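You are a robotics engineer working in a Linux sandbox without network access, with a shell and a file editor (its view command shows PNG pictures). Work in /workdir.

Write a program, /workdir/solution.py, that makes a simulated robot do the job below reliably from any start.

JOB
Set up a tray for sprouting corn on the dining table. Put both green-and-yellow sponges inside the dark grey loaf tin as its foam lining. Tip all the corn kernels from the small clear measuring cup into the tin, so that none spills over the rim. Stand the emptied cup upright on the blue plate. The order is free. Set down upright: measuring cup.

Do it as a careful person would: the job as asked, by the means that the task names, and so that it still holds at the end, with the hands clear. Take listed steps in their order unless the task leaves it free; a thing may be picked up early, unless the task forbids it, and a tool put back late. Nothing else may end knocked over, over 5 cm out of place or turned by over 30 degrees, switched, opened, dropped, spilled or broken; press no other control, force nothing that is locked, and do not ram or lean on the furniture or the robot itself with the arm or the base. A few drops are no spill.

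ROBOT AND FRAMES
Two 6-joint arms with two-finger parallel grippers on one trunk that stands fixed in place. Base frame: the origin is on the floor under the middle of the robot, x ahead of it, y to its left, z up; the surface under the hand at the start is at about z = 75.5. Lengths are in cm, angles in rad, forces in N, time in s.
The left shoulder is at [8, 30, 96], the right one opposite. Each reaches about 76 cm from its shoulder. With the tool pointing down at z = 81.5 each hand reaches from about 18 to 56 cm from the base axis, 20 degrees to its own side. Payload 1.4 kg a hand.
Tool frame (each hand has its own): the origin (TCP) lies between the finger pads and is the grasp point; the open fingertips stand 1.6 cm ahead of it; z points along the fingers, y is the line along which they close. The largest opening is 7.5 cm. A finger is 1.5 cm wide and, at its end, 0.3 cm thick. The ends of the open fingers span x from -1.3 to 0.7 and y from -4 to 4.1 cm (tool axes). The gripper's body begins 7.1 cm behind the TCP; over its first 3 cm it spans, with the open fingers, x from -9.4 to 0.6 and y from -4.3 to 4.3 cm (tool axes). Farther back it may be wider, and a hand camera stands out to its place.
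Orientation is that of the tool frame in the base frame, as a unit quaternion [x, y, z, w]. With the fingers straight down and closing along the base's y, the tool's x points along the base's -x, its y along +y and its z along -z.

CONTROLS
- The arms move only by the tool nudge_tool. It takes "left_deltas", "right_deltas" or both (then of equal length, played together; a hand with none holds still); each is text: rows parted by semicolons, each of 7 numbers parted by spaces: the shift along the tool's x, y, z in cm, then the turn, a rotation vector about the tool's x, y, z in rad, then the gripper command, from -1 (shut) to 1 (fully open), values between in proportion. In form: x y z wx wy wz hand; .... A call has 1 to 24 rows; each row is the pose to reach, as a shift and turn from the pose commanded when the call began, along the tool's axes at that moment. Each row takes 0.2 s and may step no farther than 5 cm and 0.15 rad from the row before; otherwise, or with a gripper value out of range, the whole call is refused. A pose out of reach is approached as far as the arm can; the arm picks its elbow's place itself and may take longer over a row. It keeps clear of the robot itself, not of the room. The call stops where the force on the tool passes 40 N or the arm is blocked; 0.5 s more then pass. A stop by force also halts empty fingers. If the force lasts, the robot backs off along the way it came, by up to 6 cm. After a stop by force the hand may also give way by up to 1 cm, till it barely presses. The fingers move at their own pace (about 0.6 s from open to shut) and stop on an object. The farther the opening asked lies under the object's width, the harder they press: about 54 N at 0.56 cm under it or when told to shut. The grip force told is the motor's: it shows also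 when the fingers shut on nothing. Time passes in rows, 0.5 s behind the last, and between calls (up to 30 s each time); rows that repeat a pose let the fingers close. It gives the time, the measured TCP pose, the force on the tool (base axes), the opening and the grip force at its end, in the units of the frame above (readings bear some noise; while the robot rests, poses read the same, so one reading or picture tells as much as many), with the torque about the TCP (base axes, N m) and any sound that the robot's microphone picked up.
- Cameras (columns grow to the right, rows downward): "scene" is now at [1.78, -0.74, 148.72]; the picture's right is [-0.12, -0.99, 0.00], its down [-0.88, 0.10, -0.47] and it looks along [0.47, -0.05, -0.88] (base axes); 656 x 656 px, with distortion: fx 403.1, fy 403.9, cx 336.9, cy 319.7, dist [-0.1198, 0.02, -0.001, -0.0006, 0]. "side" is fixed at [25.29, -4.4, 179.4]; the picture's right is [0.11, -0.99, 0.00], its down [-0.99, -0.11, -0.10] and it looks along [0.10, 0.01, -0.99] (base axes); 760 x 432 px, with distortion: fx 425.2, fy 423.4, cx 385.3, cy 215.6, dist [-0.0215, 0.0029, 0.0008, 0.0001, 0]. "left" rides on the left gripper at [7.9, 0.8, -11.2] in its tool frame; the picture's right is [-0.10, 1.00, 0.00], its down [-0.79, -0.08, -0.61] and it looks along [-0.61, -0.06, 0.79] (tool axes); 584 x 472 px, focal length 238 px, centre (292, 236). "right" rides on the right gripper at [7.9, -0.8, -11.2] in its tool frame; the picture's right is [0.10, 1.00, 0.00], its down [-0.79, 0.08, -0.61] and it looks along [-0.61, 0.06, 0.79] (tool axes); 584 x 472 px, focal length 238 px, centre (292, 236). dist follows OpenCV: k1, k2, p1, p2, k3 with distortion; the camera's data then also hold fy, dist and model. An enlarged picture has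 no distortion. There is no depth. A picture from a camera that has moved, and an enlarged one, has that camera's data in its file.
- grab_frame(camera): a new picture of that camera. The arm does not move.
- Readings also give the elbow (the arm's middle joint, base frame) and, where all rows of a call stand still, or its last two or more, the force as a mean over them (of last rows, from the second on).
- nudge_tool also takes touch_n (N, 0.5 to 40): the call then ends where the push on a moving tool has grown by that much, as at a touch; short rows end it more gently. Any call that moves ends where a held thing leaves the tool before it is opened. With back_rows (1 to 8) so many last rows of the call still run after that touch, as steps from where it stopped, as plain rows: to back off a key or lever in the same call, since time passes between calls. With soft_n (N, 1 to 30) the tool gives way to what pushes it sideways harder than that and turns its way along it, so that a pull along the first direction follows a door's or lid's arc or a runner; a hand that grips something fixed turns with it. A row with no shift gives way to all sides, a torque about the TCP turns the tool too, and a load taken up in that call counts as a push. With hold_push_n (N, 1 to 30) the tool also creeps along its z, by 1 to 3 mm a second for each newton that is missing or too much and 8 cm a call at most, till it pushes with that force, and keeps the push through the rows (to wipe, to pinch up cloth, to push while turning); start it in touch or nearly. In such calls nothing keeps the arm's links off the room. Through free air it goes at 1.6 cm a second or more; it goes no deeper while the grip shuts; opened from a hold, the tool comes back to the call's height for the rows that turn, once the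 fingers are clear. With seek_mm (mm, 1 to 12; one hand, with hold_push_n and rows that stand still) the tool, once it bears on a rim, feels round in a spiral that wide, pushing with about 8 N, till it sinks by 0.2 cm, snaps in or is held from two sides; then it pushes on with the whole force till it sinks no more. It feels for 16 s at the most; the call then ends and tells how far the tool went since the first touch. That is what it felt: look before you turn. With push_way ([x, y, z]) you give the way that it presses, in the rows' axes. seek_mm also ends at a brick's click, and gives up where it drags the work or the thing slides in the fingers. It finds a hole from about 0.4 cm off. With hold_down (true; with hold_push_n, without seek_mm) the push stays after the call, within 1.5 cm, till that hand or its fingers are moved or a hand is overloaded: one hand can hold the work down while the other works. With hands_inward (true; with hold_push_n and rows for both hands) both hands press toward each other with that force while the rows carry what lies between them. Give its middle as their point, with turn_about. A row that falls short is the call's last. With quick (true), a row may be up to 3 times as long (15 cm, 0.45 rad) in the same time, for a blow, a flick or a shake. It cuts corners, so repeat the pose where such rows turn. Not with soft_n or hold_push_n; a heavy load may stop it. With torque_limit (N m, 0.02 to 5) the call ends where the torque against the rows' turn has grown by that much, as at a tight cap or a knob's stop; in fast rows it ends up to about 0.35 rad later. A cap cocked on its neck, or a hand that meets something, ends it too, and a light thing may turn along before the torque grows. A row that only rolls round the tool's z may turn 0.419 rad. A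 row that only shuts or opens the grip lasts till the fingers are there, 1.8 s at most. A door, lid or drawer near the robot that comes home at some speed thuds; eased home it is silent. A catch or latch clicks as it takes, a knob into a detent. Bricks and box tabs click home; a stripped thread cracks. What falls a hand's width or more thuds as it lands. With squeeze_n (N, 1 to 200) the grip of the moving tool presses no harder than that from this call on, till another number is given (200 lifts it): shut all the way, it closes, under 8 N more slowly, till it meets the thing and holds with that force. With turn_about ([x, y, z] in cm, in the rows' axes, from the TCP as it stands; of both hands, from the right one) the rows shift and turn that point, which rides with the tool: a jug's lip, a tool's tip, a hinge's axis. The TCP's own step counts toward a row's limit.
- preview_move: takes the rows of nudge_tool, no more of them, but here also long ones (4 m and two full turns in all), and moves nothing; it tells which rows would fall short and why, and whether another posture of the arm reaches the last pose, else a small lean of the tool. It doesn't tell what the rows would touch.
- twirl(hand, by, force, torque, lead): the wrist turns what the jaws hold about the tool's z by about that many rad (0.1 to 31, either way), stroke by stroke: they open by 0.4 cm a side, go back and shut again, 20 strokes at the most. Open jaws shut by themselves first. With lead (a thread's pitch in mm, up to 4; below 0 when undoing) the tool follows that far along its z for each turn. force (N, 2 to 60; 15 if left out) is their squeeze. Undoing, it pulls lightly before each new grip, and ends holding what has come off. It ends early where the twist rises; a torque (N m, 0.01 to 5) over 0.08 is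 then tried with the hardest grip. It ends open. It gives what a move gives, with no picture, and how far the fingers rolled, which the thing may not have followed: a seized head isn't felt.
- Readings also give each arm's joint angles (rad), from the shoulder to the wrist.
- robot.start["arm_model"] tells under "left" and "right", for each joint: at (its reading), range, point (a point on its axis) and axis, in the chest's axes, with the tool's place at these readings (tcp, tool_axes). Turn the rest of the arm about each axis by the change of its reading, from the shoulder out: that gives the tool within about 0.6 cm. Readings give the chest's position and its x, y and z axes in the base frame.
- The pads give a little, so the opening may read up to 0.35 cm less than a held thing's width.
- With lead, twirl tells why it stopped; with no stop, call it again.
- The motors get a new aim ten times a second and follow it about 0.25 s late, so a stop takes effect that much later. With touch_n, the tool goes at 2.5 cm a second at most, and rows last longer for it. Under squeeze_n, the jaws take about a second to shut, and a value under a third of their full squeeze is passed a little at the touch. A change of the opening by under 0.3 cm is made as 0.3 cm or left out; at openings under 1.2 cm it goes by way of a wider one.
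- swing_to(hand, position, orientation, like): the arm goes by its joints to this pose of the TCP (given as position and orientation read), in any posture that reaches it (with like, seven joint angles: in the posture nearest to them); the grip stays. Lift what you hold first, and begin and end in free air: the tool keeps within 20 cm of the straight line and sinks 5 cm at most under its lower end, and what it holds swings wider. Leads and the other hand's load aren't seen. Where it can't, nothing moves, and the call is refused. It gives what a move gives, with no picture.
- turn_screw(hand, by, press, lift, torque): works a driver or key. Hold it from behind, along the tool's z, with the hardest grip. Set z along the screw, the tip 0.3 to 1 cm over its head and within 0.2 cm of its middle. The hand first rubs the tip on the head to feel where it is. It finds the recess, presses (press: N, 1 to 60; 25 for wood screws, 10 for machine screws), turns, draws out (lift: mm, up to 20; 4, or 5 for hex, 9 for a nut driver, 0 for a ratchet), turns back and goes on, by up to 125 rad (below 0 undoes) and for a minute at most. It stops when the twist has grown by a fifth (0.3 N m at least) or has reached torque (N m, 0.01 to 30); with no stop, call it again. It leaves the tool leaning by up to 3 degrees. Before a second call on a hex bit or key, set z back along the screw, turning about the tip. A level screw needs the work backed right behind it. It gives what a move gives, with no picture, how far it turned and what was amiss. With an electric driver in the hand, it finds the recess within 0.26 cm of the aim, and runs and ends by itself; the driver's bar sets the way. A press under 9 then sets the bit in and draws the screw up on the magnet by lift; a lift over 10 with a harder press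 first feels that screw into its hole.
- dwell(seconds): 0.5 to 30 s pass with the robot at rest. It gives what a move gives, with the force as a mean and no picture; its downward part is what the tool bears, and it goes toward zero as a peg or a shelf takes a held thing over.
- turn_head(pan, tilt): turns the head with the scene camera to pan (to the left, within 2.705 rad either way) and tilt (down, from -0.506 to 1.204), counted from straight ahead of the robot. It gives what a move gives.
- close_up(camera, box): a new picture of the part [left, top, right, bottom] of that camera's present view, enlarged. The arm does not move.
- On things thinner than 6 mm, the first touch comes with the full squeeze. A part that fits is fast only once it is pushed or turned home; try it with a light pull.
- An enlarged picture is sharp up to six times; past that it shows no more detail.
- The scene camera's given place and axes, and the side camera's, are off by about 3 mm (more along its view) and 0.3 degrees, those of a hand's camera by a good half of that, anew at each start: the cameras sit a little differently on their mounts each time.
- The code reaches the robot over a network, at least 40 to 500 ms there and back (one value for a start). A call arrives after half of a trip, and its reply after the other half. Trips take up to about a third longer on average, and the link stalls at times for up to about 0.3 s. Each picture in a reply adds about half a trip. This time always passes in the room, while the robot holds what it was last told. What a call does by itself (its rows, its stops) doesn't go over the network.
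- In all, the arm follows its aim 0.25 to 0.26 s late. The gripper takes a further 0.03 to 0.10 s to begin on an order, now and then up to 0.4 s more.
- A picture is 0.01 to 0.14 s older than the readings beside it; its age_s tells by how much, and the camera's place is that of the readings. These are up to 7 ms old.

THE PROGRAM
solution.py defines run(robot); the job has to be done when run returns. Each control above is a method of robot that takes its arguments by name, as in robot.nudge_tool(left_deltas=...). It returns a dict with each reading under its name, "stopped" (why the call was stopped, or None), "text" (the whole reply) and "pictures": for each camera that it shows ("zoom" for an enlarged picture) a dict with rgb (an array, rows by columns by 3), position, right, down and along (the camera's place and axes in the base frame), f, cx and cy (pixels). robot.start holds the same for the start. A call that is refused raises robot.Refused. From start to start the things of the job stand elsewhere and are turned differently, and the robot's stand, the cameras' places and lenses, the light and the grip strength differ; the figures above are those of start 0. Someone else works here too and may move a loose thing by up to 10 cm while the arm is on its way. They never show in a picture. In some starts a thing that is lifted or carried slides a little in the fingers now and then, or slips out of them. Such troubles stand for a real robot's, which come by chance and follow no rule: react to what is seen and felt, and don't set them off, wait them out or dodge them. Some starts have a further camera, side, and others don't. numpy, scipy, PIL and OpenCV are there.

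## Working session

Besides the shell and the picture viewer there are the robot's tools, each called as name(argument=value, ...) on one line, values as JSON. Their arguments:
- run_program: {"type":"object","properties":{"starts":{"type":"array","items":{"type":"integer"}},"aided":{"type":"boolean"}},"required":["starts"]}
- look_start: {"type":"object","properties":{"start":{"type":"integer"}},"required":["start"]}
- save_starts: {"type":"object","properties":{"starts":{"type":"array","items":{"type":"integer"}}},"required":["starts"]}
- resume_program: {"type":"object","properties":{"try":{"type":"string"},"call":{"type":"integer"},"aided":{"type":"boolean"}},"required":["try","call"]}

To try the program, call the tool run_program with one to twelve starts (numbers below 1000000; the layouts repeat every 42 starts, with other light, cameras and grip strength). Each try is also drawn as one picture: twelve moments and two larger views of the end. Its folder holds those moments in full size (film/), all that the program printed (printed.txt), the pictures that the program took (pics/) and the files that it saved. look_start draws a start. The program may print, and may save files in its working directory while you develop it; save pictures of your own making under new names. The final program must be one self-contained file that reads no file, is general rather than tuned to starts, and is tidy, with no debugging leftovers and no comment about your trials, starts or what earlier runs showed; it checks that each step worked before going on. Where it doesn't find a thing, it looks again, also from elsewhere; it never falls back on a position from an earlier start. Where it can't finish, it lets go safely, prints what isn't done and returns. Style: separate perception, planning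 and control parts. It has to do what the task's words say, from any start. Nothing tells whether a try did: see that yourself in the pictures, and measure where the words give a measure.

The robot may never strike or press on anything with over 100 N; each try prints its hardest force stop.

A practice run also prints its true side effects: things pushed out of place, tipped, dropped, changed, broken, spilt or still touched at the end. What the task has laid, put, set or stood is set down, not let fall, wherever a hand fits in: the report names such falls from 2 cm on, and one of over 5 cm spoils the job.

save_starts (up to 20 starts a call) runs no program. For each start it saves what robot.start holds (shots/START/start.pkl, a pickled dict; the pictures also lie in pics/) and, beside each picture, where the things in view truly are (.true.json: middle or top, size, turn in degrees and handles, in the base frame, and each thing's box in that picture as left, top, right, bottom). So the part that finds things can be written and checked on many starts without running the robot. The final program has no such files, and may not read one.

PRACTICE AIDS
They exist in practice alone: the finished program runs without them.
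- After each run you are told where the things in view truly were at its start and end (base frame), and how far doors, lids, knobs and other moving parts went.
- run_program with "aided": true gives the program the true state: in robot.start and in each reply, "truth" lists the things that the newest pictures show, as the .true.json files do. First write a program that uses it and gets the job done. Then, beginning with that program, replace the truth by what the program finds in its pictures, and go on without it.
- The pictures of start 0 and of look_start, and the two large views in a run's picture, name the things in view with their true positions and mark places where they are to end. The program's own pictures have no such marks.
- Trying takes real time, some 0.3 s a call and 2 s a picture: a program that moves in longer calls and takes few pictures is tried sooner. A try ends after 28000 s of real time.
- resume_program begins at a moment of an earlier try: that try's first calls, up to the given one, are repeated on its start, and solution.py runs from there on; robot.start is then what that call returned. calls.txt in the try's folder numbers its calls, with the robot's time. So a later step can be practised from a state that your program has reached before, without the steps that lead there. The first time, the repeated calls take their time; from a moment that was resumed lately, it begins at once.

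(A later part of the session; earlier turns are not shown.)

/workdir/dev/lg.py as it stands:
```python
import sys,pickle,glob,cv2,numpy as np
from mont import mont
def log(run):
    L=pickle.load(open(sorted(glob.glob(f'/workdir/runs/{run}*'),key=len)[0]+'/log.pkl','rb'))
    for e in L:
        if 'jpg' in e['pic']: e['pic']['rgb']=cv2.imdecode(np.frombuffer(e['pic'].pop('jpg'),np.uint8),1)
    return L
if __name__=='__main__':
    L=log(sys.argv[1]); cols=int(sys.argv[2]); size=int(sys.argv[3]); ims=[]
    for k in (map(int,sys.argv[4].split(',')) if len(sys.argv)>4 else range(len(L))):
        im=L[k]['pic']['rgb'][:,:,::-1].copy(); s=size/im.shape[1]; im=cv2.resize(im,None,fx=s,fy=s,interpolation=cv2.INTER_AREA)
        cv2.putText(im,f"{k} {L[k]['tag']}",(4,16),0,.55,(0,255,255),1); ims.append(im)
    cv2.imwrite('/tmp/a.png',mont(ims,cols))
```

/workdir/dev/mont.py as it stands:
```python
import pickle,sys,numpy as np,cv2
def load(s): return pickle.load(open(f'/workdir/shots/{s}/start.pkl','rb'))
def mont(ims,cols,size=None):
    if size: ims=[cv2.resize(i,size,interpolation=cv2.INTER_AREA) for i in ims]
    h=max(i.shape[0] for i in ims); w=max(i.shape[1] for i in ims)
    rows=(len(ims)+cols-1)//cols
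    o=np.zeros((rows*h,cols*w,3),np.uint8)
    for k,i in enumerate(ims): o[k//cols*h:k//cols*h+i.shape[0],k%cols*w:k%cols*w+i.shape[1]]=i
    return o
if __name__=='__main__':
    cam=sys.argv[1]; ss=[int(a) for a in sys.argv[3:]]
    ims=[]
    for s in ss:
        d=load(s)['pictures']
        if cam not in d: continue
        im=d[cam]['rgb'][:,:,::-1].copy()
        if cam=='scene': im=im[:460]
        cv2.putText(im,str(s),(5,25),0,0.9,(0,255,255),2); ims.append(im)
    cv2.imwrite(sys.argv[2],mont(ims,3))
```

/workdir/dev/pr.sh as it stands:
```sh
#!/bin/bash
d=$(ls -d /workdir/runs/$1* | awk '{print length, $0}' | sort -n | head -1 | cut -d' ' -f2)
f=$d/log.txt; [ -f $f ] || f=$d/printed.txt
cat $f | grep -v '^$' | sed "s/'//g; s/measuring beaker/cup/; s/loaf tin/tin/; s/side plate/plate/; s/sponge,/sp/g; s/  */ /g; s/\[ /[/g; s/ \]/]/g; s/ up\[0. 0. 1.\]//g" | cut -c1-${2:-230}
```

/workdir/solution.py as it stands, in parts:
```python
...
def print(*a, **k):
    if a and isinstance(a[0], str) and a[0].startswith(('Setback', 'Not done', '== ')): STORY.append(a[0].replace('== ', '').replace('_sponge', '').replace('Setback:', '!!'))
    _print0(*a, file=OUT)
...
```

```bash
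cd /workdir/dev; python3 t22.py
```

```text
[array([ 6., 30., 96.]), array([  6., -30.,  96.])]
16 tin(44,37,-90) l d23 rel -31 gap 4.2 (28,34) | l d52 rel -48 gap 3.7 (48,61)
11 tin(44,42,-90) l d25 rel  28 gap 6.7 (26,45) | l d53 rel   1 gap 3.3 (48,62)
29 tin(51,39,-82) l d26 rel   7 gap 3.5 (32,27) | l d53 rel  11 gap 3.5 (50,59)
37 tin(45,38,-90) l d20 rel  81 gap 2.8 (26,28) | l d54 rel -76 gap 4.0 (52,58)
30 tin(51,38,-93) l d27 rel  49 gap 9.2 (32,39) | l d54 rel  54 gap 6.1 (48,64)
35 tin(46,44,-78) l d27 rel  34 gap 4.4 (31,41) | l d55 rel  60 gap 3.2 (46,68)
 7 tin(44,37,-90) l d22 rel  78 gap 3.5 (28,29) | l d55 rel -86 gap 3.4 (53,58)
14 tin(46,44,-87) l d21 rel -72 gap 4.5 (27,33) | l d55 rel -52 gap 4.7 (49,65)
32 tin(49,37,-90) l d28 rel -62 gap 4.4 (34,31) | l d55 rel  18 gap 4.5 (53,59)
13 tin(44,37,-90) l d27 rel  52 gap 3.2 (31,40) | l d56 rel  80 gap 1.1 (54,60)
41 tin(48,36,85) l d25 rel  84 gap 3.0 (30,29) | l d58 rel  50 gap 4.2 (58,57)
31 tin(46,35,-80) l d22 rel  30 gap 5.0 (28,29) | l d59 rel -77 gap 2.2 (57,59)
20 tin(44,37,-90) l d23 rel   1 gap 4.4 (28,37) | l d59 rel -43 gap 1.9 (56,61)
22 tin(54,38,-94) l d31 rel   2 gap 7.1 (35,40) | l d59 rel -65 gap 3.1 (58,58)
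 4 tin(48,36,-99) l d22 rel -36 gap 3.8 (28,29) | l d60 rel  -2 gap 5.3 (58,59)
19 tin(49,37,-90) l d28 rel -51 gap 3.4 (34,30) | l d60 rel  29 gap 3.2 (59,58)
39 tin(49,37,-90) l d27 rel  36 gap 3.6 (32,25) | l d62 rel   6 gap 1.5 (60,60)
 9 tin(49,37,-90) l d26 rel  17 gap 6.2 (31,33) | l d62 rel  29 gap 2.2 (61,60)
36 tin(57,-24,-180) r d51 rel  37 gap 5.7 (52,-7) | r d65 rel  -5 gap 2.8 (70,-38)
15 tin(55,-2,-141) l d39 rel  88 gap 1.9 (35,3) | l d65 rel  13 gap 3.6 (69,14)
38 tin(57,-5,-135) l d48 rel -41 gap 4.7 (50,10) | l d67 rel -42 gap 2.3 (70,9)
 8 tin(57,-5,-135) l d48 rel   3 gap 2.1 (44,1) | l d69 rel -25 gap 7.4 (73,12)
26 tin(63,2,-141) l d40 rel -61 gap 8.4 (40,10) | l d69 rel -47 gap 2.6 (74,19)
17 tin(61,-5,52) l d49 rel  71 gap 5.3 (47,3) | l d70 rel  81 gap 4.9 (74,13)
10 tin(57,-5,-135) l d49 rel -38 gap 2.6 (49,6) | l d70 rel -83 gap 4.3 (73,10)
 6 tin(57,2,-135) l d43 rel -73 gap 3.5 (43,8) | l d70 rel  64 gap 6.6 (76,22)
25 tin(57,-24,-180) r d57 rel -89 gap 6.4 (58,-6) | r d70 rel  79 gap 6.0 (76,-37)
 0 tin(57,-5,-135) l d44 rel -58 gap 6.4 (42,5) | l d70 rel  75 gap 4.7 (74,10)
 5 tin(57,-24,-180) r d57 rel -84 gap 5.3 (58,-7) | r d72 rel  -6 gap 4.1 (78,-29)
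27 tin(57,-8,44) l d52 rel -17 gap 3.3 (52,6) | l d72 rel  33 gap 4.7 (76,16)
23 tin(57,-5,-135) l d48 rel -54 gap 3.7 (49,8) | l d72 rel -24 gap 4.5 (76,12)
34 tin(57,-24,-180) r d50 rel -35 gap 3.4 (52,-11) | r d72 rel  77 gap 4.3 (78,-36)
21 tin(57,-5,-135) r d47 rel -85 gap 3.6 (42,-0) | l d72 rel -36 gap 3.3 (74,5)
28 tin(57,-5,-135) l d44 rel -56 gap 6.3 (42,5) | l d72 rel -12 gap 3.0 (74,6)
33 tin(56,-5,-137) l d48 rel -40 gap 4.0 (49,9) | l d72 rel  54 gap 4.0 (75,8)
12 tin(57,-5,-135) l d46 rel -11 gap 5.0 (46,6) | l d73 rel -81 gap 4.5 (77,15)
 1 tin(57,-5,-135) l d45 rel -52 gap 5.1 (42,3) | l d73 rel  37 gap 4.5 (78,17)
 3 tin(63,-10,-139) r d46 rel  -2 gap 2.4 (44,-4) | l d73 rel -49 gap 3.9 (75,7)
24 tin(57,-24,-180) r d58 rel  13 gap 4.0 (60,-9) | r d73 rel -50 gap 2.1 (79,-33)
18 tin(67,-3,-134) l d46 rel  -2 gap10.4 (46,6) | l d75 rel  76 gap 3.6 (80,17)
40 tin(61,-8,-135) r d48 rel -70 gap 4.7 (45,-2) | l d76 rel  61 gap 3.8 (78,4)
roll 0 ['45:68.2', '50:70.0', '55:71.8', '58:0.0', '62:0.0', '66:0.0', '70:0.0', '75:0.0']
roll 45 ['45:69.5', '50:71.2', '55:72.8', '58:73.5', '62:74.8', '66:75.5', '70:0.0', '75:0.0']
roll 60 ['45:70.2', '50:72.0', '55:73.2', '58:74.2', '62:75.0', '66:75.8', '70:76.5', '75:0.0']
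roll 85 ['45:71.5', '50:73.0', '55:74.5', '58:75.0', '62:75.8', '66:76.5', '70:77.0', '75:77.2']
roll 105 ['45:72.5', '50:74.0', '55:75.0', '58:75.8', '62:76.2', '66:0.0', '70:0.0', '75:0.0']
roll 130 ['45:70.2', '50:71.5', '55:0.0', '58:0.0', '62:0.0', '66:0.0', '70:0.0', '75:0.0']
30 64.0 1.2549038105676544
35 66.25 1.2589092720959911
40 68.25 1.2613248079208148
45 70.0 1.2621320343559574
50 71.75 1.2613248079208148
```

```bash
cd /workdir/dev; ./pr.sh 015_start5 260 | sed -n '/^== take_sponge/,/^== slide/p' | head -42 | grep -v "fits\|shot" ; python3 lg.py 015_start5 4 400 9,11,13,14,15,16,17,18
```

```text
== take_sponge ([60.5 -8.21 77.1] yaw137, [60.5 -8.21 78.42] yaw132 up[0.56 -0.43 -0.7])
 t35.1 right n1 at[27.48 -44.56 133.09] off[0. 0.11 -0.01] [-0.3 -0.2 -0.1] F[0.8 1.4 4.5] w7.5 gf0.0 room0.64
 t39.6 right n20 at[60.78 -7.8 85.19] off[0.28 0.41 0.27] [0.3 -0.4 0.1] F[-3.6 -2.4 0.5] w7.5 gf0.1 room0.19
 -> sponge (0.1s) seen [59.3 -7.02 77.46] yaw139 up[-0.01 -0. 1.] upright [59.25 -7.05 77.46] shift [-1.25 1.16 0.36] moved False
 t40.8 right n2 at[58.9 -7.54 80.55] off[-0.08 -0.07 -0.75] [-0.2 0.5 -0.2] F[3.8 1.3 -0.8] w7.5 gf0.1 room0.53
 -> sponge (0.2s) seen [59.21 -6.94 77.4] yaw140 up[-0.02 0. 1.] upright [59.16 -6.92 77.4] shift [-1.35 1.29 0.3] moved False
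 t41.8 right n1 at[58.79 -6.92 81.] off[-0.44 -0.07 -1.26] [-0.5 1.8 -0.3] F[3. 0.3 -2.3] w7.5 gf0.1 room0.55
 -> sponge (0.2s) seen [59.21 -6.96 77.45] yaw139 up[-0.02 0. 1.] upright [59.14 -6.95 77.45] shift [-1.36 1.27 0.35] moved False
 t43.1 right n2 at[59.45 -6.67 80.61] off[-0.13 0.21 -0.62] [0. 0.8 -0.1] F[10.7 7.3 -1.7] w7.5 gf0.0 room0.57
 -> sponge (0.2s) seen [59.23 -6.96 77.38] yaw140 up[-0.02 0.01 1.] upright [59.17 -6.93 77.38] shift [-1.33 1.29 0.28] moved False
 t44.5 right n2 at[59.33 -6.84 79.6] off[0.02 0.3 0.29] [0.6 -0.3 0.1] F[-11. -8.3 0.9] w7.5 gf0.1 room0.57
 -> sponge (0.2s) seen [59.2 -7.06 77.26] yaw139 up[-0.02 0.01 1.] upright [59.15 -7.04 77.26] shift [-1.35 1.18 0.16] moved False
 t45.7 right n2 at[59.18 -7.05 78.72] off[0.05 0.28 0.43] [0.4 -0.1 0.2] F[-5.9 -5. 1.] w7.5 gf0.0 room0.57
 -> sponge (0.2s) seen [59.28 -7.17 77.25] yaw139 up[-0.03 0.01 1.] upright [59.24 -7.15 77.25] shift [-1.26 1.06 0.15] moved False
 t50.6 right n1 at[59.44 -7.21 78.97] off[0.31 0.12 0.68] [-0.1 -1. -0.2] F[-3.1 -2. 1.2] w3.06 gf9.0 room0.57
 t52.2 right n5 at[59.59 -6.91 88.75] off[0.15 0.3 -0.22] [0.1 0.1 -0.1] F[-5.7 -3.9 -2.9] w2.82 gf8.8 room0.21
 -> held_sponge (0.1s) [1.45 -0.11 1.4] yaw0 up[-0.72 0.09 -0.68]
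== lay_sponge ([1.45 -0.11 1.4] yaw0 up[-0.72 0.09 -0.68])
 t61.2 right n35 at[53.87 -24.75 90.03] off[-0.03 0.01 0.19] [-0.7 -0.2 0.] F[-10.5 3.6 -1.2] w2.7 gf9.4 room0.15
 -> tin (0.1s) seen [57.44 -23.7 75.59] yaw0 up[0.01 -0. 1.] upright [57.62 -23.77 75.63] shift [-0.83 1. 0.13] moved False
 -> held_sponge (0.1s) [1.35 -0.11 1.57] yaw0 up[-0.73 0.09 -0.68]
 t62.5 right n2 at[53.35 -24.31 86.62] off[0.26 -0.3 0.02] [-0.8 -0.2 -0.3] F[4.4 -0.9 0.3] w2.7 gf8.8 room0.28
 t63.2 right n1 at[52.8 -24.11 86.1] off[-0.01 -0.41 -0.66] [-0.9 0.7 -0.3] F[5.4 -1.8 -1.1] w2.7 gf9.3 room0.28
```

View /tmp/a.png

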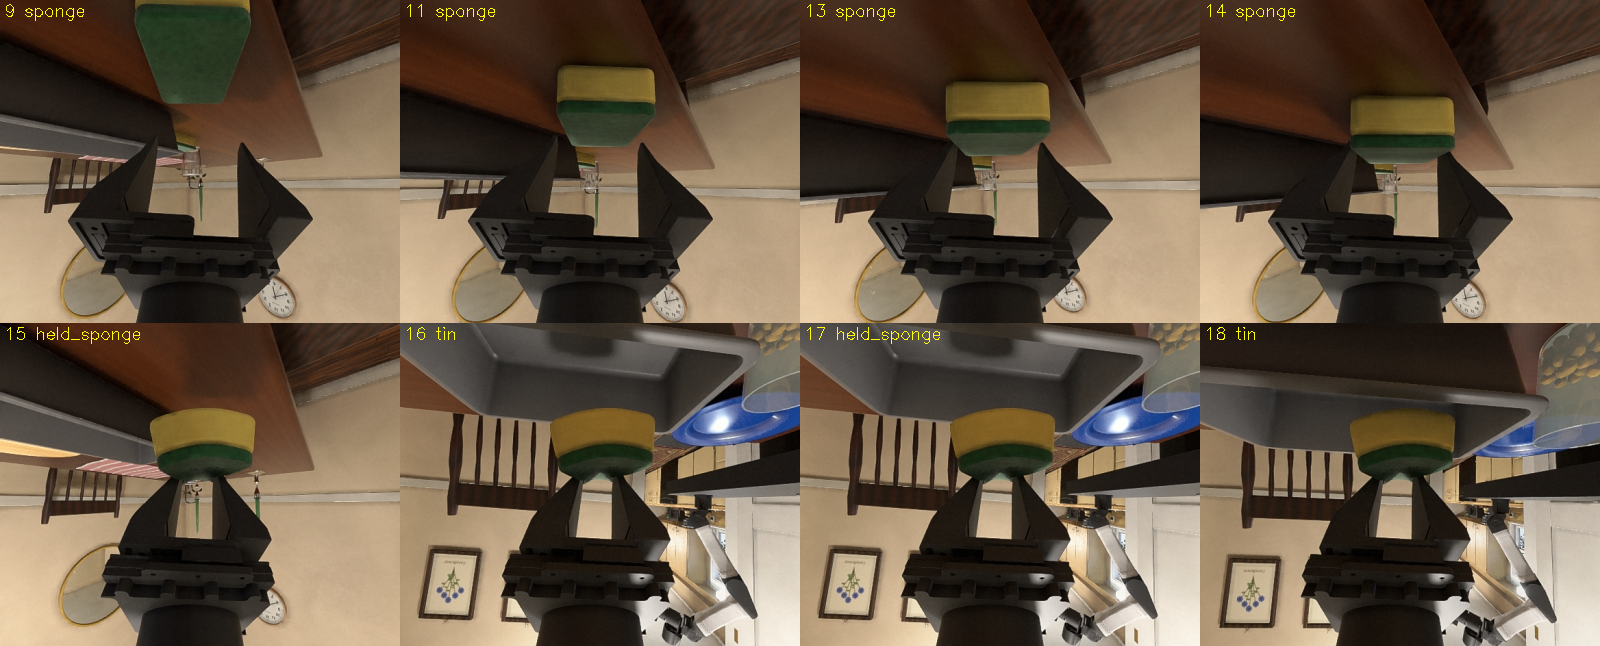

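```bash
cd /workdir/dev; for r in 5 18 24 25 17; do echo "--- $r"; ./pr.sh 015_start$r 260 | awk '/^== lay_sponge/{f=1} f&&/scene survey/{exit} f' | grep -v "fits" | cut -c1-200 | sed 's/\[(.*(sp/(sp/' | tail -9 | head -8; done; python3 - <<'E'
from lg import *
ims=[]
for r,k in (('5',19),('18',13),('24',13),('17',22),('5',48),('18',21)):
    L=log('015_start'+r); e=L[k]; p=e['pic']
    t=[t for t in e['truth'] if t['name']=='loaf tin'][0]; c=np.array(t['centre'])+[5,0,0]-p['position']
    u=p['cx']+p['f']*(c@p['right'])/(c@p['along']); v=p['cy']+p['f']*(c@p['down'])/(c@p['along'])
    im=p['rgb'][max(int(v)-110,0):int(v)+110,max(int(u)-130,0):int(u)+130,::-1]
    ims.append(cv2.resize(im,None,fx=2,fy=2,interpolation=cv2.INTER_CUBIC))
cv2.imwrite('/tmp/a.png',mont(ims,3))
E
```

```text
--- 5
 t62.5 right n2 at[53.35 -24.31 86.62] off[0.26 -0.3 0.02] [-0.8 -0.2 -0.3] F[4.4 -0.9 0.3] w2.7 gf8.8 room0.28
 t63.2 right n1 at[52.8 -24.11 86.1] off[-0.01 -0.41 -0.66] [-0.9 0.7 -0.3] F[5.4 -1.8 -1.1] w2.7 gf9.3 room0.28
 shot 18 right tin (sp [77.5, -29.1, 77.1], 78.7, 175), (cup, [40.4, -27.7, 79.3], 0, 94.0), (plate, [31.0, -12.0, 76.6], 0
 -> tin (0.1s) seen [57.61 -23.52 75.7] yaw2 up[0.01 -0.01 1.] upright [57.75 -23.62 75.76] shift [-0.7 1.14 0.26] moved False
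 t64.6 right n3 at[53.42 -23.92 85.1] off[0.2 -0.34 0.66] [-0.7 -0.8 -0.5] F[3.5 -1. 0.7] w2.7 gf9.2 room0.32
 t66.1 right n5 at[53.34 -23.95 80.81] off[0.33 -0.3 0.83] [-0.4 -0.9 -0.3] F[1.1 -0.7 0.8] w2.7 gf9.2 room0.33
 t67.1 right n1 at[53.16 -23.92 80.53] off[0.15 -0.27 0.55] [-0.2 -0.6 -0.3] F[-3.9 0.8 1.4] w6.99 gf0.1 room0.33
 t69.4 right n9 at[52.92 -23.9 87.71] off[-0.24 0.02 -0.82] [-0. 1.2 -0.2] F[-4.3 0.2 -1.4] w6.99 gf0.1 room0.14
--- 18
 t32.4 left n2 at[70.24 -0.11 86.68] off[-0.01 -0.16 0.57] [0.2 -0.6 -0.] F[-8.9 2.2 0.3] w3.07 gf9.1 room0.02
 shot 12 left tin (sp [79.8, 16.8, 77.1], 78.7, 66), (cup, [50.8, -23.0, 79.3], 0, 12.0), (plate, [29.1, -13.6, 76.6], 0, 39.
 -> tin (0.1s) seen [66.92 -3.48 76.13] yaw46 up[0.01 0.02 1.] upright [66.98 -3.24 76.04] shift [0.21 -0.18 0.54] moved False
 t34.0 left n3 at[70.4 -0.35 84.39] off[0.14 -0.23 0.72] [0.1 -1.1 -0.4] F[8.4 -3.5 1.2] w3.1 gf9.4 room0.08
 t35.3 left n3 at[70.69 -0.39 83.03] off[0.59 -0.34 2.13] [-1. -2.7 -0.5] F[-5.4 1.4 3.2] w3.1 gf9.9 room0.12
 t36.4 left n2 at[70.59 -0.49 82.66] off[0.93 -0.55 3.17] [-1.8 -3.8 -0.6] F[-3.7 2.2 3.7] w3.1 gf10.2 room0.11
 t37.5 left n1 at[70.05 -0.26 81.23] off[0.39 -0.32 1.74] [-0.8 -1.8 -0.4] F[-1.6 0.4 2.1] w6.99 gf0.0 room0.11
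 t40.4 left n11 at[68.86 0.21 87.93] off[-0.29 0.04 -1.3] [0.6 1.4 -0.] F[1.4 0.1 -1.3] w6.99 gf0.1 room0.16
--- 24
 t32.6 right n2 at[52.8 -25.54 86.17] off[0.17 0.09 0.6] [-0.3 -0.7 -0.] F[5.6 -0.5 2.6] w1.86 gf4.9 room0.41
 shot 12 right tin (sp [79.1, -32.9, 77.1], 78.7, 128), (cup, [38.9, -31.6, 79.3], 0, 127.0), (plate, [30.6, -10.2, 76.6], 0
 -> tin (0.1s) seen [56.83 -23.83 75.26] yaw2 up[0.04 -0.01 1.] upright [57.21 -23.97 75.39] shift [-0.38 0.11 -0.11] moved False
 t34.2 right n4 at[52.83 -25.8 82.89] off[0.15 -0.06 0.71] [-0.2 -0.7 -0.1] F[1.1 -0.5 2.1] w0.65 gf14.4 room0.46
 t35.6 right n4 at[53.08 -25.57 80.1] off[0.39 0.03 1.33] [-0. -1.2 0.] F[0.5 -1.6 4.2] w0.65 gf13.7 room0.46
 t36.4 right n1 at[52.99 -25.61 79.67] off[0.53 0.07 1.52] [0.5 -1.5 0.2] F[-0.7 -0.7 4.2] w0.65 gf13.5 room0.46
 t37.5 right n1 at[52.66 -25.66 79.53] off[0.2 0.02 1.38] [0.3 -0.7 0.1] F[-1.7 -0.1 3.7] w6.99 gf0.1 room0.46
 t40.1 right n10 at[52.39 -25.69 86.64] off[-0.27 -0.03 -0.89] [0.1 0.9 -0.] F[2. 0.6 -1.9] w6.99 gf0.0 room0.35
--- 25
 t59.2 right n2 at[52.74 -24.69 86.86] off[0.19 0.13 0.55] [-0.9 -0.5 0.] F[0.8 0.3 2.3] w3.2 gf9.1 room0.34
 t60.0 right n1 at[52.45 -24.89 86.28] off[0.09 0.03 0.44] [-0.6 -0.5 0.2] F[0.6 1.3 1.2] w3.2 gf9.8 room0.35
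 shot 16 right tin (sp [76.1, -36.6, 77.1], 78.7, 74), (cup, [39.0, -33.8, 79.3], 0, -32.0), (plate, [31.0, -12.0, 76.6], 0,
 -> tin (0.2s) seen [57. -24.24 75.72] yaw-1 up[-0. -0.01 1.] upright [56.96 -24.33 75.7] shift [0.36 -0.19 0.2] moved False
 t61.6 right n4 at[52.63 -24.87 83.24] off[0.16 -0.06 0.56] [-0.3 -0.6 0.1] F[-5.9 1.6 2.3] w3.2 gf9.2 room0.45
 t63.0 right n4 at[52.74 -24.68 80.19] off[0.35 0.04 0.93] [0.1 -1. 0.1] F[-2.2 1.4 2.5] w3.2 gf8.8 room0.45
 t63.9 right n1 at[52.66 -24.63 80.02] off[0.27 0.09 0.76] [0.2 -0.7 0.2] F[-3.2 0.3 2.] w7.02 gf0.0 room0.45
 t66.3 right n9 at[52.49 -24.56 87.06] off[-0.17 0.07 -0.96] [-0.1 1.1 0.1] F[1.1 0.7 -2.] w7.02 gf0.1 room0.29
--- 17
 t35.5 left n3 at[63.33 -0.27 85.23] off[-0.29 -0.18 0.26] [0.1 0.2 -0.4] F[4.4 -2.3 -0.4] w3.21 gf9.1 room0.19
 t36.3 left n1 at[63.41 -0.2 85.26] off[-0.26 -0.16 -0.34] [0.2 0.5 -0.4] F[-8.5 4.2 -1.6] w3.21 gf10.1 room0.21
 shot 13 left tin (sp [73.7, 13.3, 77.1], 78.7, 67), (cup, [50.9, -25.2, 79.3], 0, -86.0), (plate, [29.9, -11.5, 76.6], 0, -141
 -> tin (0.1s) seen [60.99 -3.93 74.81] yaw51 up[0.03 -0.01 1.] upright [61.25 -4.07 74.79] shift [0.24 0.62 -0.71] moved False
 t37.8 left n3 at[63.94 -0.43 84.39] off[0.04 -0.25 1.15] [0.1 -0.9 -0.1] F[-6.7 2. 1.4] w3.21 gf9.1 room0.30
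 t39.4 left n5 at[63.79 -0.44 79.84] off[0.18 -0.34 1.08] [-0.3 -1.2 -0.2] F[-10.9 4.4 2.] w3.21 gf8.8 room0.35
 t40.4 left n1 at[63.74 -0.41 79.57] off[0.13 -0.31 0.81] [-0.1 -0.8 -0.3] F[-6.3 1.3 1.] w7.02 gf0.0 room0.35
 t42.9 left n9 at[63.6 -0.36 86.18] off[-0.14 0.05 -1.39] [0.5 1.1 -0.] F[3.6 -1.7 -2.8] w7.02 gf0.1 room0.10
```

View /tmp/a.png

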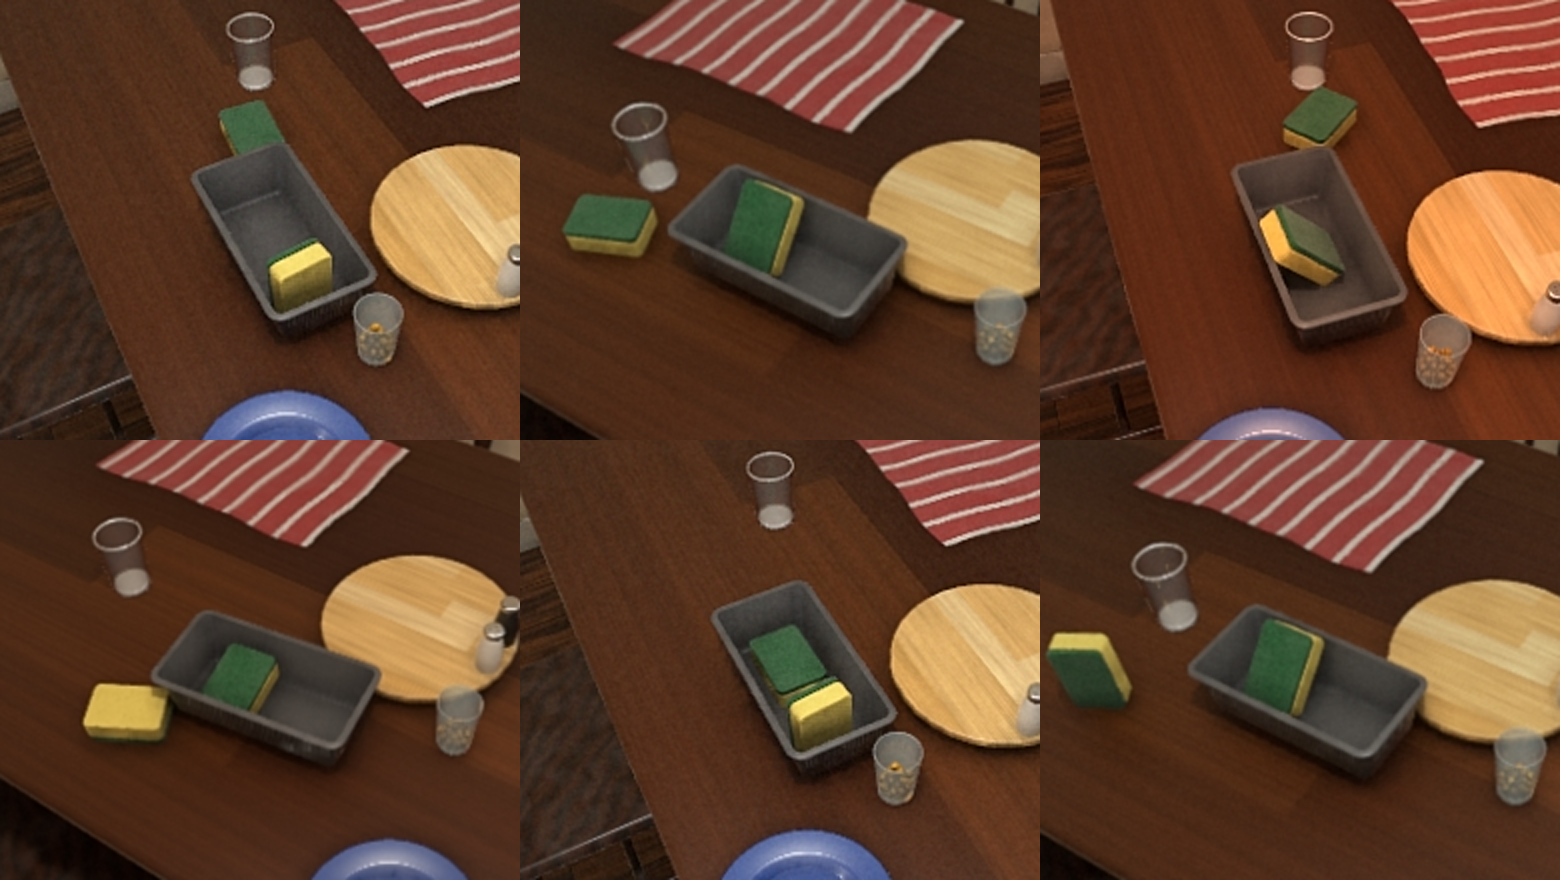

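```bash
cd /workdir; grep -n "" runs/015_start5/calls.txt | sed -n 38,52p | cut -c1-220; grep -n "" runs/015_start24/calls.txt | sed -n 24,38p | cut -c1-160; cd dev;  ./pr.sh 015_start24 200 | awk '/^== take_sponge/{f=1} f&&/scene survey/{exit} f' | grep -v "fits\|shot" | head -24; cat exlib.py | head -40
```

```text
38:38 52.2 s nudge_tool
39:39 52.2 s grab_frame
40:40 58.4 s nudge_tool
41:41 61.2 s nudge_tool
42:42 61.2 s grab_frame
43:43 61.4 s grab_frame
44:44 62.5 s nudge_tool
45:45 63.2 s nudge_tool
46:46 63.3 s grab_frame
47:47 64.6 s nudge_tool
48:48 66.1 s nudge_tool
49:49 67.1 s nudge_tool
50:50 69.4 s nudge_tool
51:51 74.8 s nudge_tool
52:52 76.3 s nudge_tool
24:24 34.2 s nudge_tool
25:25 35.6 s nudge_tool
26:26 36.4 s nudge_tool
27:27 37.5 s nudge_tool
28:28 40.1 s nudge_tool
29:29 45.5 s nudge_tool
30:30 46.7 s nudge_tool
31:31 46.8 s grab_frame
32:32 47.2 s close_up
== take_sponge ([60.71 -8.81 77.1] yaw34, [59.06 -9.93 78.56] yaw-144 up[0.39 0.17 -0.9])
 t15.0 right n21 at[58.84 -9.93 85.64] off[-0.22 0. 0.58] [0.1 -0.4 0.1] F[0.2 0.3 1.3] w7.49 gf0.1 room0.36
 -> sponge (0.2s) seen [59.63 -9.95 76.79] yaw37 up[0.05 0.03 1.] upright [60.09 -9.69 76.85] shift [-0.62 -0.88 -0.25] moved False
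 t16.3 right n2 at[58.77 -10.65 81.18] off[0.06 0.25 0.65] [0.2 -0.8 -0.2] F[8.9 3.8 0.9] w7.49 gf0.1 room0.35
 -> sponge (0.2s) seen [59.78 -9.85 76.76] yaw37 up[0.05 0.02 1.] upright [60.01 -9.76 76.84] shift [-0.7 -0.95 -0.26] moved False
 t17.6 right n2 at[58.5 -10.99 79.5] off[0.14 0.23 0.64] [-0.1 -0.9 -0.1] F[8. 4.6 0.5] w7.49 gf0.1 room0.47
 -> sponge (0.2s) seen [59.86 -9.82 76.58] yaw37 up[0.05 0.02 1.] upright [60. -9.78 76.67] shift [-0.71 -0.97 -0.43] moved False
 t18.9 right n2 at[58.49 -11.07 78.36] off[0.22 0.15 0.87] [0.1 -0.7 -0.1] F[-0.1 0.5 1.4] w7.49 gf0.1 room0.55
 -> sponge (0.2s) seen [59.93 -9.75 76.52] yaw37 up[0.04 0.01 1.] upright [60.01 -9.73 76.6] shift [-0.7 -0.91 -0.5] moved False
 t24.1 right n1 at[58.56 -11.01 78.22] off[0.29 0.21 0.73] [0.4 -0.8 -0.] F[5.8 2.3 0.7] w2.96 gf9.5 room0.55
 t26.2 right n5 at[58.99 -10.73 88.59] off[0.43 0.28 0.37] [0.3 -1. 0.] F[10.8 3.3 1.1] w2.58 gf9.3 room0.10
 -> held_sponge (0.1s) [-0.45 0.13 2.26] yaw-180 up[-0.45 -0.09 -0.89]
== lay_sponge ([-0.45 0.13 2.26] yaw-180 up[-0.45 -0.09 -0.89])
 t31.1 right n17 at[53.38 -25.53 89.77] off[0.21 -0. 0.45] [-0.3 -0.8 -0.1] F[-3.5 0.8 0.6] w2.58 gf9.4 room0.38
 -> tin (0.1s) seen [56.68 -23.75 75.22] yaw2 up[0.04 -0.01 1.] upright [57.19 -23.94 75.32] shift [-0.4 0.14 -0.18] moved False
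 -> held_sponge (0.1s) [-0.66 0.13 2.11] yaw-180 up[-0.42 -0.09 -0.9]
 t32.6 right n2 at[52.8 -25.54 86.17] off[0.17 0.09 0.6] [-0.3 -0.7 -0.] F[5.6 -0.5 2.6] w1.86 gf4.9 room0.41
 -> tin (0.1s) seen [56.83 -23.83 75.26] yaw2 up[0.04 -0.01 1.] upright [57.21 -23.97 75.39] shift [-0.38 0.11 -0.11] moved False
 t34.2 right n4 at[52.83 -25.8 82.89] off[0.15 -0.06 0.71] [-0.2 -0.7 -0.1] F[1.1 -0.5 2.1] w0.65 gf14.4 room0.46
 t35.6 right n4 at[53.08 -25.57 80.1] off[0.39 0.03 1.33] [-0. -1.2 0.] F[0.5 -1.6 4.2] w0.65 gf13.7 room0.46
 t36.4 right n1 at[52.99 -25.61 79.67] off[0.53 0.07 1.52] [0.5 -1.5 0.2] F[-0.7 -0.7 4.2] w0.65 gf13.5 room0.46
 t37.5 right n1 at[52.66 -25.66 79.53] off[0.2 0.02 1.38] [0.3 -0.7 0.1] F[-1.7 -0.1 3.7] w6.99 gf0.1 room0.46
 t40.1 right n10 at[52.39 -25.69 86.64] off[-0.27 -0.03 -0.89] [0.1 0.9 -0.] F[2. 0.6 -1.9] w6.99 gf0.0 room0.35
 t46.7 right n27 at[27.46 -44.75 132.84] off[-0.02 -0.08 -0.24] [-0.2 0.7 0.1] F[2.2 3.2 4.3] w6.99 gf0.1 room0.64

import pickle, time, cv2
np.set_printoptions(precision=2,suppress=True,linewidth=200)
DOWN=np.diag([-1.,1,-1])
def project(cam,P):
    d=np.asarray(P,float)-cam['position']
    z=d@cam['along']; x=d@cam['right']/z; y=d@cam['down']/z
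    if 'dist' in cam:
        k1,k2,p1,p2,k3=cam['dist']; r=x*x+y*y; s=1+r*(k1+r*(k2+r*k3))
        x,y=x*s+2*p1*x*y+p2*(r+2*x*x),y*s+p1*(r+2*y*y)+2*p2*x*y
    return np.stack([cam['cx']+cam['f']*x,cam['cy']+cam.get('fy',cam['f'])*y],-1)
LOG=[]
def spyaw(t):
    c=np.array(t['corners'])[:,:2]
    e=[c[(i+1)%4]-c[i] for i in range(4)]
    e.sort(key=lambda v:-np.linalg.norm(v))
    return np.arctan2(e[0][1],e[0][0])
def truth(r,name):
    t=r['truth']; t=t if isinstance(t,list) else t['things']
    return [x for x in t if x['name']==name]
class XArm:
    def __init__(s,robot,side):
        s.robot,s.side=robot,side; s.chain=Chain(side,robot.start['arm_model'][side],np.array([0,0,96.]))
        s.read(robot.start); s.p,s.R=s.mp.copy(),s.mR.copy(); s.grip=1.0
    def read(s,r):
        s.r=r; s.mp=np.array(r[s.side+'_position']); s.mR=Rotation.from_quat(r[s.side+'_orientation']).as_matrix()
        s.F=np.array(r[s.side+'_ft_force']); s.w=r[s.side+'_gripper_width']; s.gf=r[s.side+'_gripper_force']; s.q=np.array(r[s.side+'_joint angles'])
    def report(s,tag):
        print(tag,s.side,'t',s.r['time'],'cmd',s.p,'err',s.mp-s.p,'rot',np.degrees(Rotation.from_matrix(s.mR@s.R.T).as_rotvec()),'F',s.F,'w',s.w,s.gf,'stop',s.r['stopped'])
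    def swing(s,p,R):
        q,m=s.chain.joints(p,R); print('swing q',q,m)
        s.read(s.robot.swing_to(hand=s.side,position=[float(x) for x in p],orientation=[float(x) for x in Rotation.from_matrix(R).as_quat()],like=[float(x) for x in q]))
        s.p,s.R=np.array(p,float),R; s.report('swing')
    def rows(s,poses):
        return '; '.join(' '.join('%.4f'%v for v in [*(s.R.T@(p-s.p)),*Rotation.from_matrix(s.R.T@R).as_rotvec(),s.grip]) for p,R in poses)
    def follow(s,poses,tag='',**kw):
        for i in range(0,len(poses),24):
            part=poses[i:i+24]
            s.read(s.robot.nudge_tool(**{s.side+'_deltas':s.rows(part)},**kw)); s.p,s.R=part[-1]
            if s.r['stopped']: print(s.r['text']); break
```

```bash
cd /workdir; cat > dev/d_rel.py <<'E'
import numpy as np, cv2
np.set_printoptions(precision=2, suppress=True, linewidth=200)
def run(robot):
    side='right'; ims=[]
    def snap(tag,r):
        p=robot.grab_frame(camera=side); z=robot.close_up(camera='scene',box=[300,130,520,350])
        t=p['truth']; t=t if isinstance(t,list) else t['things']
        print(tag,r[side+'_position'],r[side+'_gripper_width'],r[side+'_gripper_force'],[(x['centre'],x.get('top_z'),x.get('foot_top_z')) for x in t if x['name']=='sponge'])
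        im=cv2.resize(p['pictures'][side]['rgb'][:,:,::-1],(400,323)); cv2.putText(im,tag,(4,16),0,.55,(0,255,255),1); ims.append(im)
    snap('before',robot.start)
    from scipy.spatial.transform import Rotation
    R=Rotation.from_quat(robot.start[side+'_orientation']).as_matrix()
    r=robot.nudge_tool(right_deltas='0 0 0 0 0 0 0.8667'); snap('open',r)
    for k in range(6):
        d=R.T@[0,0,1.5]
        r=robot.nudge_tool(right_deltas='%.3f %.3f %.3f 0 0 0 0.8667'%tuple(d)); snap('up%d'%k,r)
    cv2.imwrite('m.png',np.vstack([np.hstack(ims[:4]),np.hstack(ims[4:8])]))
E
cp dev/d_rel.py solution.py
```

```text
(no output)
```

resume_program(try="015_start5", call=48, aided=true)

```text
start 5: the program ran to its end; ended at 74 s after 23 calls; force stops 0; side effects: none; picture: runs/016_start5/film.png
truly, at the start (base frame, cm): sponge middle [58.4, -7.2, 77.1]; loaf tin middle [57.0, -24.0, 79.0], turned -180.0 degrees; sponge middle [77.5, -29.1, 77.1]; measuring beaker middle [40.4, -27.7, 79.3], turned 94.0 degrees; side plate middle [31.0, -12.0, 76.6], turned -180.0 degrees; salt shaker middle [39.3, -44.5, 81.5], turned 180.0 degrees; pepper shaker middle [39.3, -49.7, 81.5], turned 180.0 degrees; serving turntable middle [50.0, -47.0, 77.7], turned to -0.0 degrees (shut 0.0, open 360.0)
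truly, at the end (base frame, cm): sponge middle [53.3, -24.0, 78.0]; loaf tin middle [57.0, -24.0, 79.0], turned 180.0 degrees; sponge middle [77.5, -29.1, 77.1]; measuring beaker middle [40.4, -27.7, 79.3], turned 94.0 degrees; side plate middle [31.0, -12.0, 76.6], turned -180.0 degrees; serving turntable middle [50.0, -47.0, 77.7], turned to -0.0 degrees (shut 0.0, open 360.0); salt shaker middle [39.3, -44.5, 81.5], turned 180.0 degrees; pepper shaker middle [39.3, -49.7, 81.5], turned 180.0 degrees; juice glass middle [90.0, -35.0, 80.0], turned -180.0 degrees
truly, parts that move: serving turntable turns from 0 (shut) to 360 (open) degrees: -0 at the start, -0 to -0 on the way, -0 at the end
before [53.35, -23.97, 80.84] 2.7 9.1 [([53.3, -23.9, 79.2], 81.5, None), ([77.5, -29.1, 77.1], 78.7, None)]
open [53.25, -23.91, 80.51] 6.96 0.1 [([53.4, -24.0, 78.0], 79.8, None), ([77.5, -29.1, 77.1], 78.7, None)]
up0 [52.87, -23.87, 81.01] 6.96 0.1 [([53.3, -24.0, 78.1], 80.0, None), ([77.5, -29.1, 77.1], 78.7, None)]
up1 [52.7, -23.87, 82.11] 6.96 0.1 [([53.3, -24.0, 78.0], 79.9, None), ([77.5, -29.1, 77.1], 78.7, None)]
up2 [52.73, -23.85, 83.61] 6.96 0.2 [([53.3, -24.0, 78.0], 79.9, None), ([77.5, -29.1, 77.1], 78.7, None)]
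up3 [52.87, -23.92, 85.02] 6.96 0.1 [([53.3, -24.0, 78.0], 79.9, None), ([77.5, -29.1, 77.1], 78.7, None)]
up4 [52.86, -23.83, 86.62] 6.96 0.1 [([53.3, -24.0, 78.0], 79.9, None), ([77.5, -29.1, 77.1], 78.7, None)]
up5 [53.08, -23.81, 88.23] 6.96 0.1 [([53.3, -24.0, 78.0], 79.9, None), ([77.5, -29.1, 77.1], 78.7, None)]
```

```bash
cd /workdir; cat > dev/d_rel.py <<'E'
import numpy as np, cv2
def run(robot):
    side='right'; r=robot.start
    p=robot.grab_frame(camera=side)
    t=p['truth']; t=t if isinstance(t,list) else t['things']
    print(r[side+'_position'],r[side+'_gripper_width'],[(x['centre'],x.get('top_z')) for x in t if x['name']=='sponge'])
E
cp dev/d_rel.py solution.py
```

```text
(no output)
```

resume_program(try="015_start5", call=50, aided=true)

```text
start 5: the program ran to its end; ended at 70 s after 1 calls; force stops 0; side effects: spare sponge is still touched; picture: runs/017_start5/film.png
truly, at the start (base frame, cm): sponge middle [58.4, -7.2, 77.1]; loaf tin middle [57.0, -24.0, 79.0], turned -180.0 degrees; sponge middle [77.5, -29.1, 77.1]; measuring beaker middle [40.4, -27.7, 79.3], turned 94.0 degrees; side plate middle [31.0, -12.0, 76.6], turned -180.0 degrees; salt shaker middle [39.3, -44.5, 81.5], turned 180.0 degrees; pepper shaker middle [39.3, -49.7, 81.5], turned 180.0 degrees; serving turntable middle [50.0, -47.0, 77.7], turned to -0.0 degrees (shut 0.0, open 360.0)
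truly, at the end (base frame, cm): sponge middle [53.5, -24.5, 84.3]; loaf tin middle [57.0, -24.0, 79.0], turned 180.0 degrees; sponge middle [77.5, -29.1, 77.1]; measuring beaker middle [40.4, -27.7, 79.3], turned 94.0 degrees; side plate middle [31.0, -12.0, 76.6], turned -180.0 degrees; serving turntable middle [50.0, -47.0, 77.7], turned to -0.0 degrees (shut 0.0, open 360.0); salt shaker middle [39.3, -44.5, 81.5], turned 180.0 degrees; pepper shaker middle [39.3, -49.7, 81.5], turned 180.0 degrees; juice glass middle [90.0, -35.0, 80.0], turned -180.0 degrees; dining room light switch middle [40.0, 81.7, 125.5], turned to 50.0 degrees (shut 0.0, open 50.0)
truly, parts that move: serving turntable turns from 0 (shut) to 360 (open) degrees: -0 at the start, -0 to -0 on the way, -0 at the end; dining room light switch turns from 0 (shut) to 50 (open) degrees: 50 at the start, 50 to 50 on the way, 50 at the end
[52.93, -23.94, 87.74] 6.99 [([53.5, -24.5, 84.4], 86.8), ([77.5, -29.1, 77.1], 78.7)]
```

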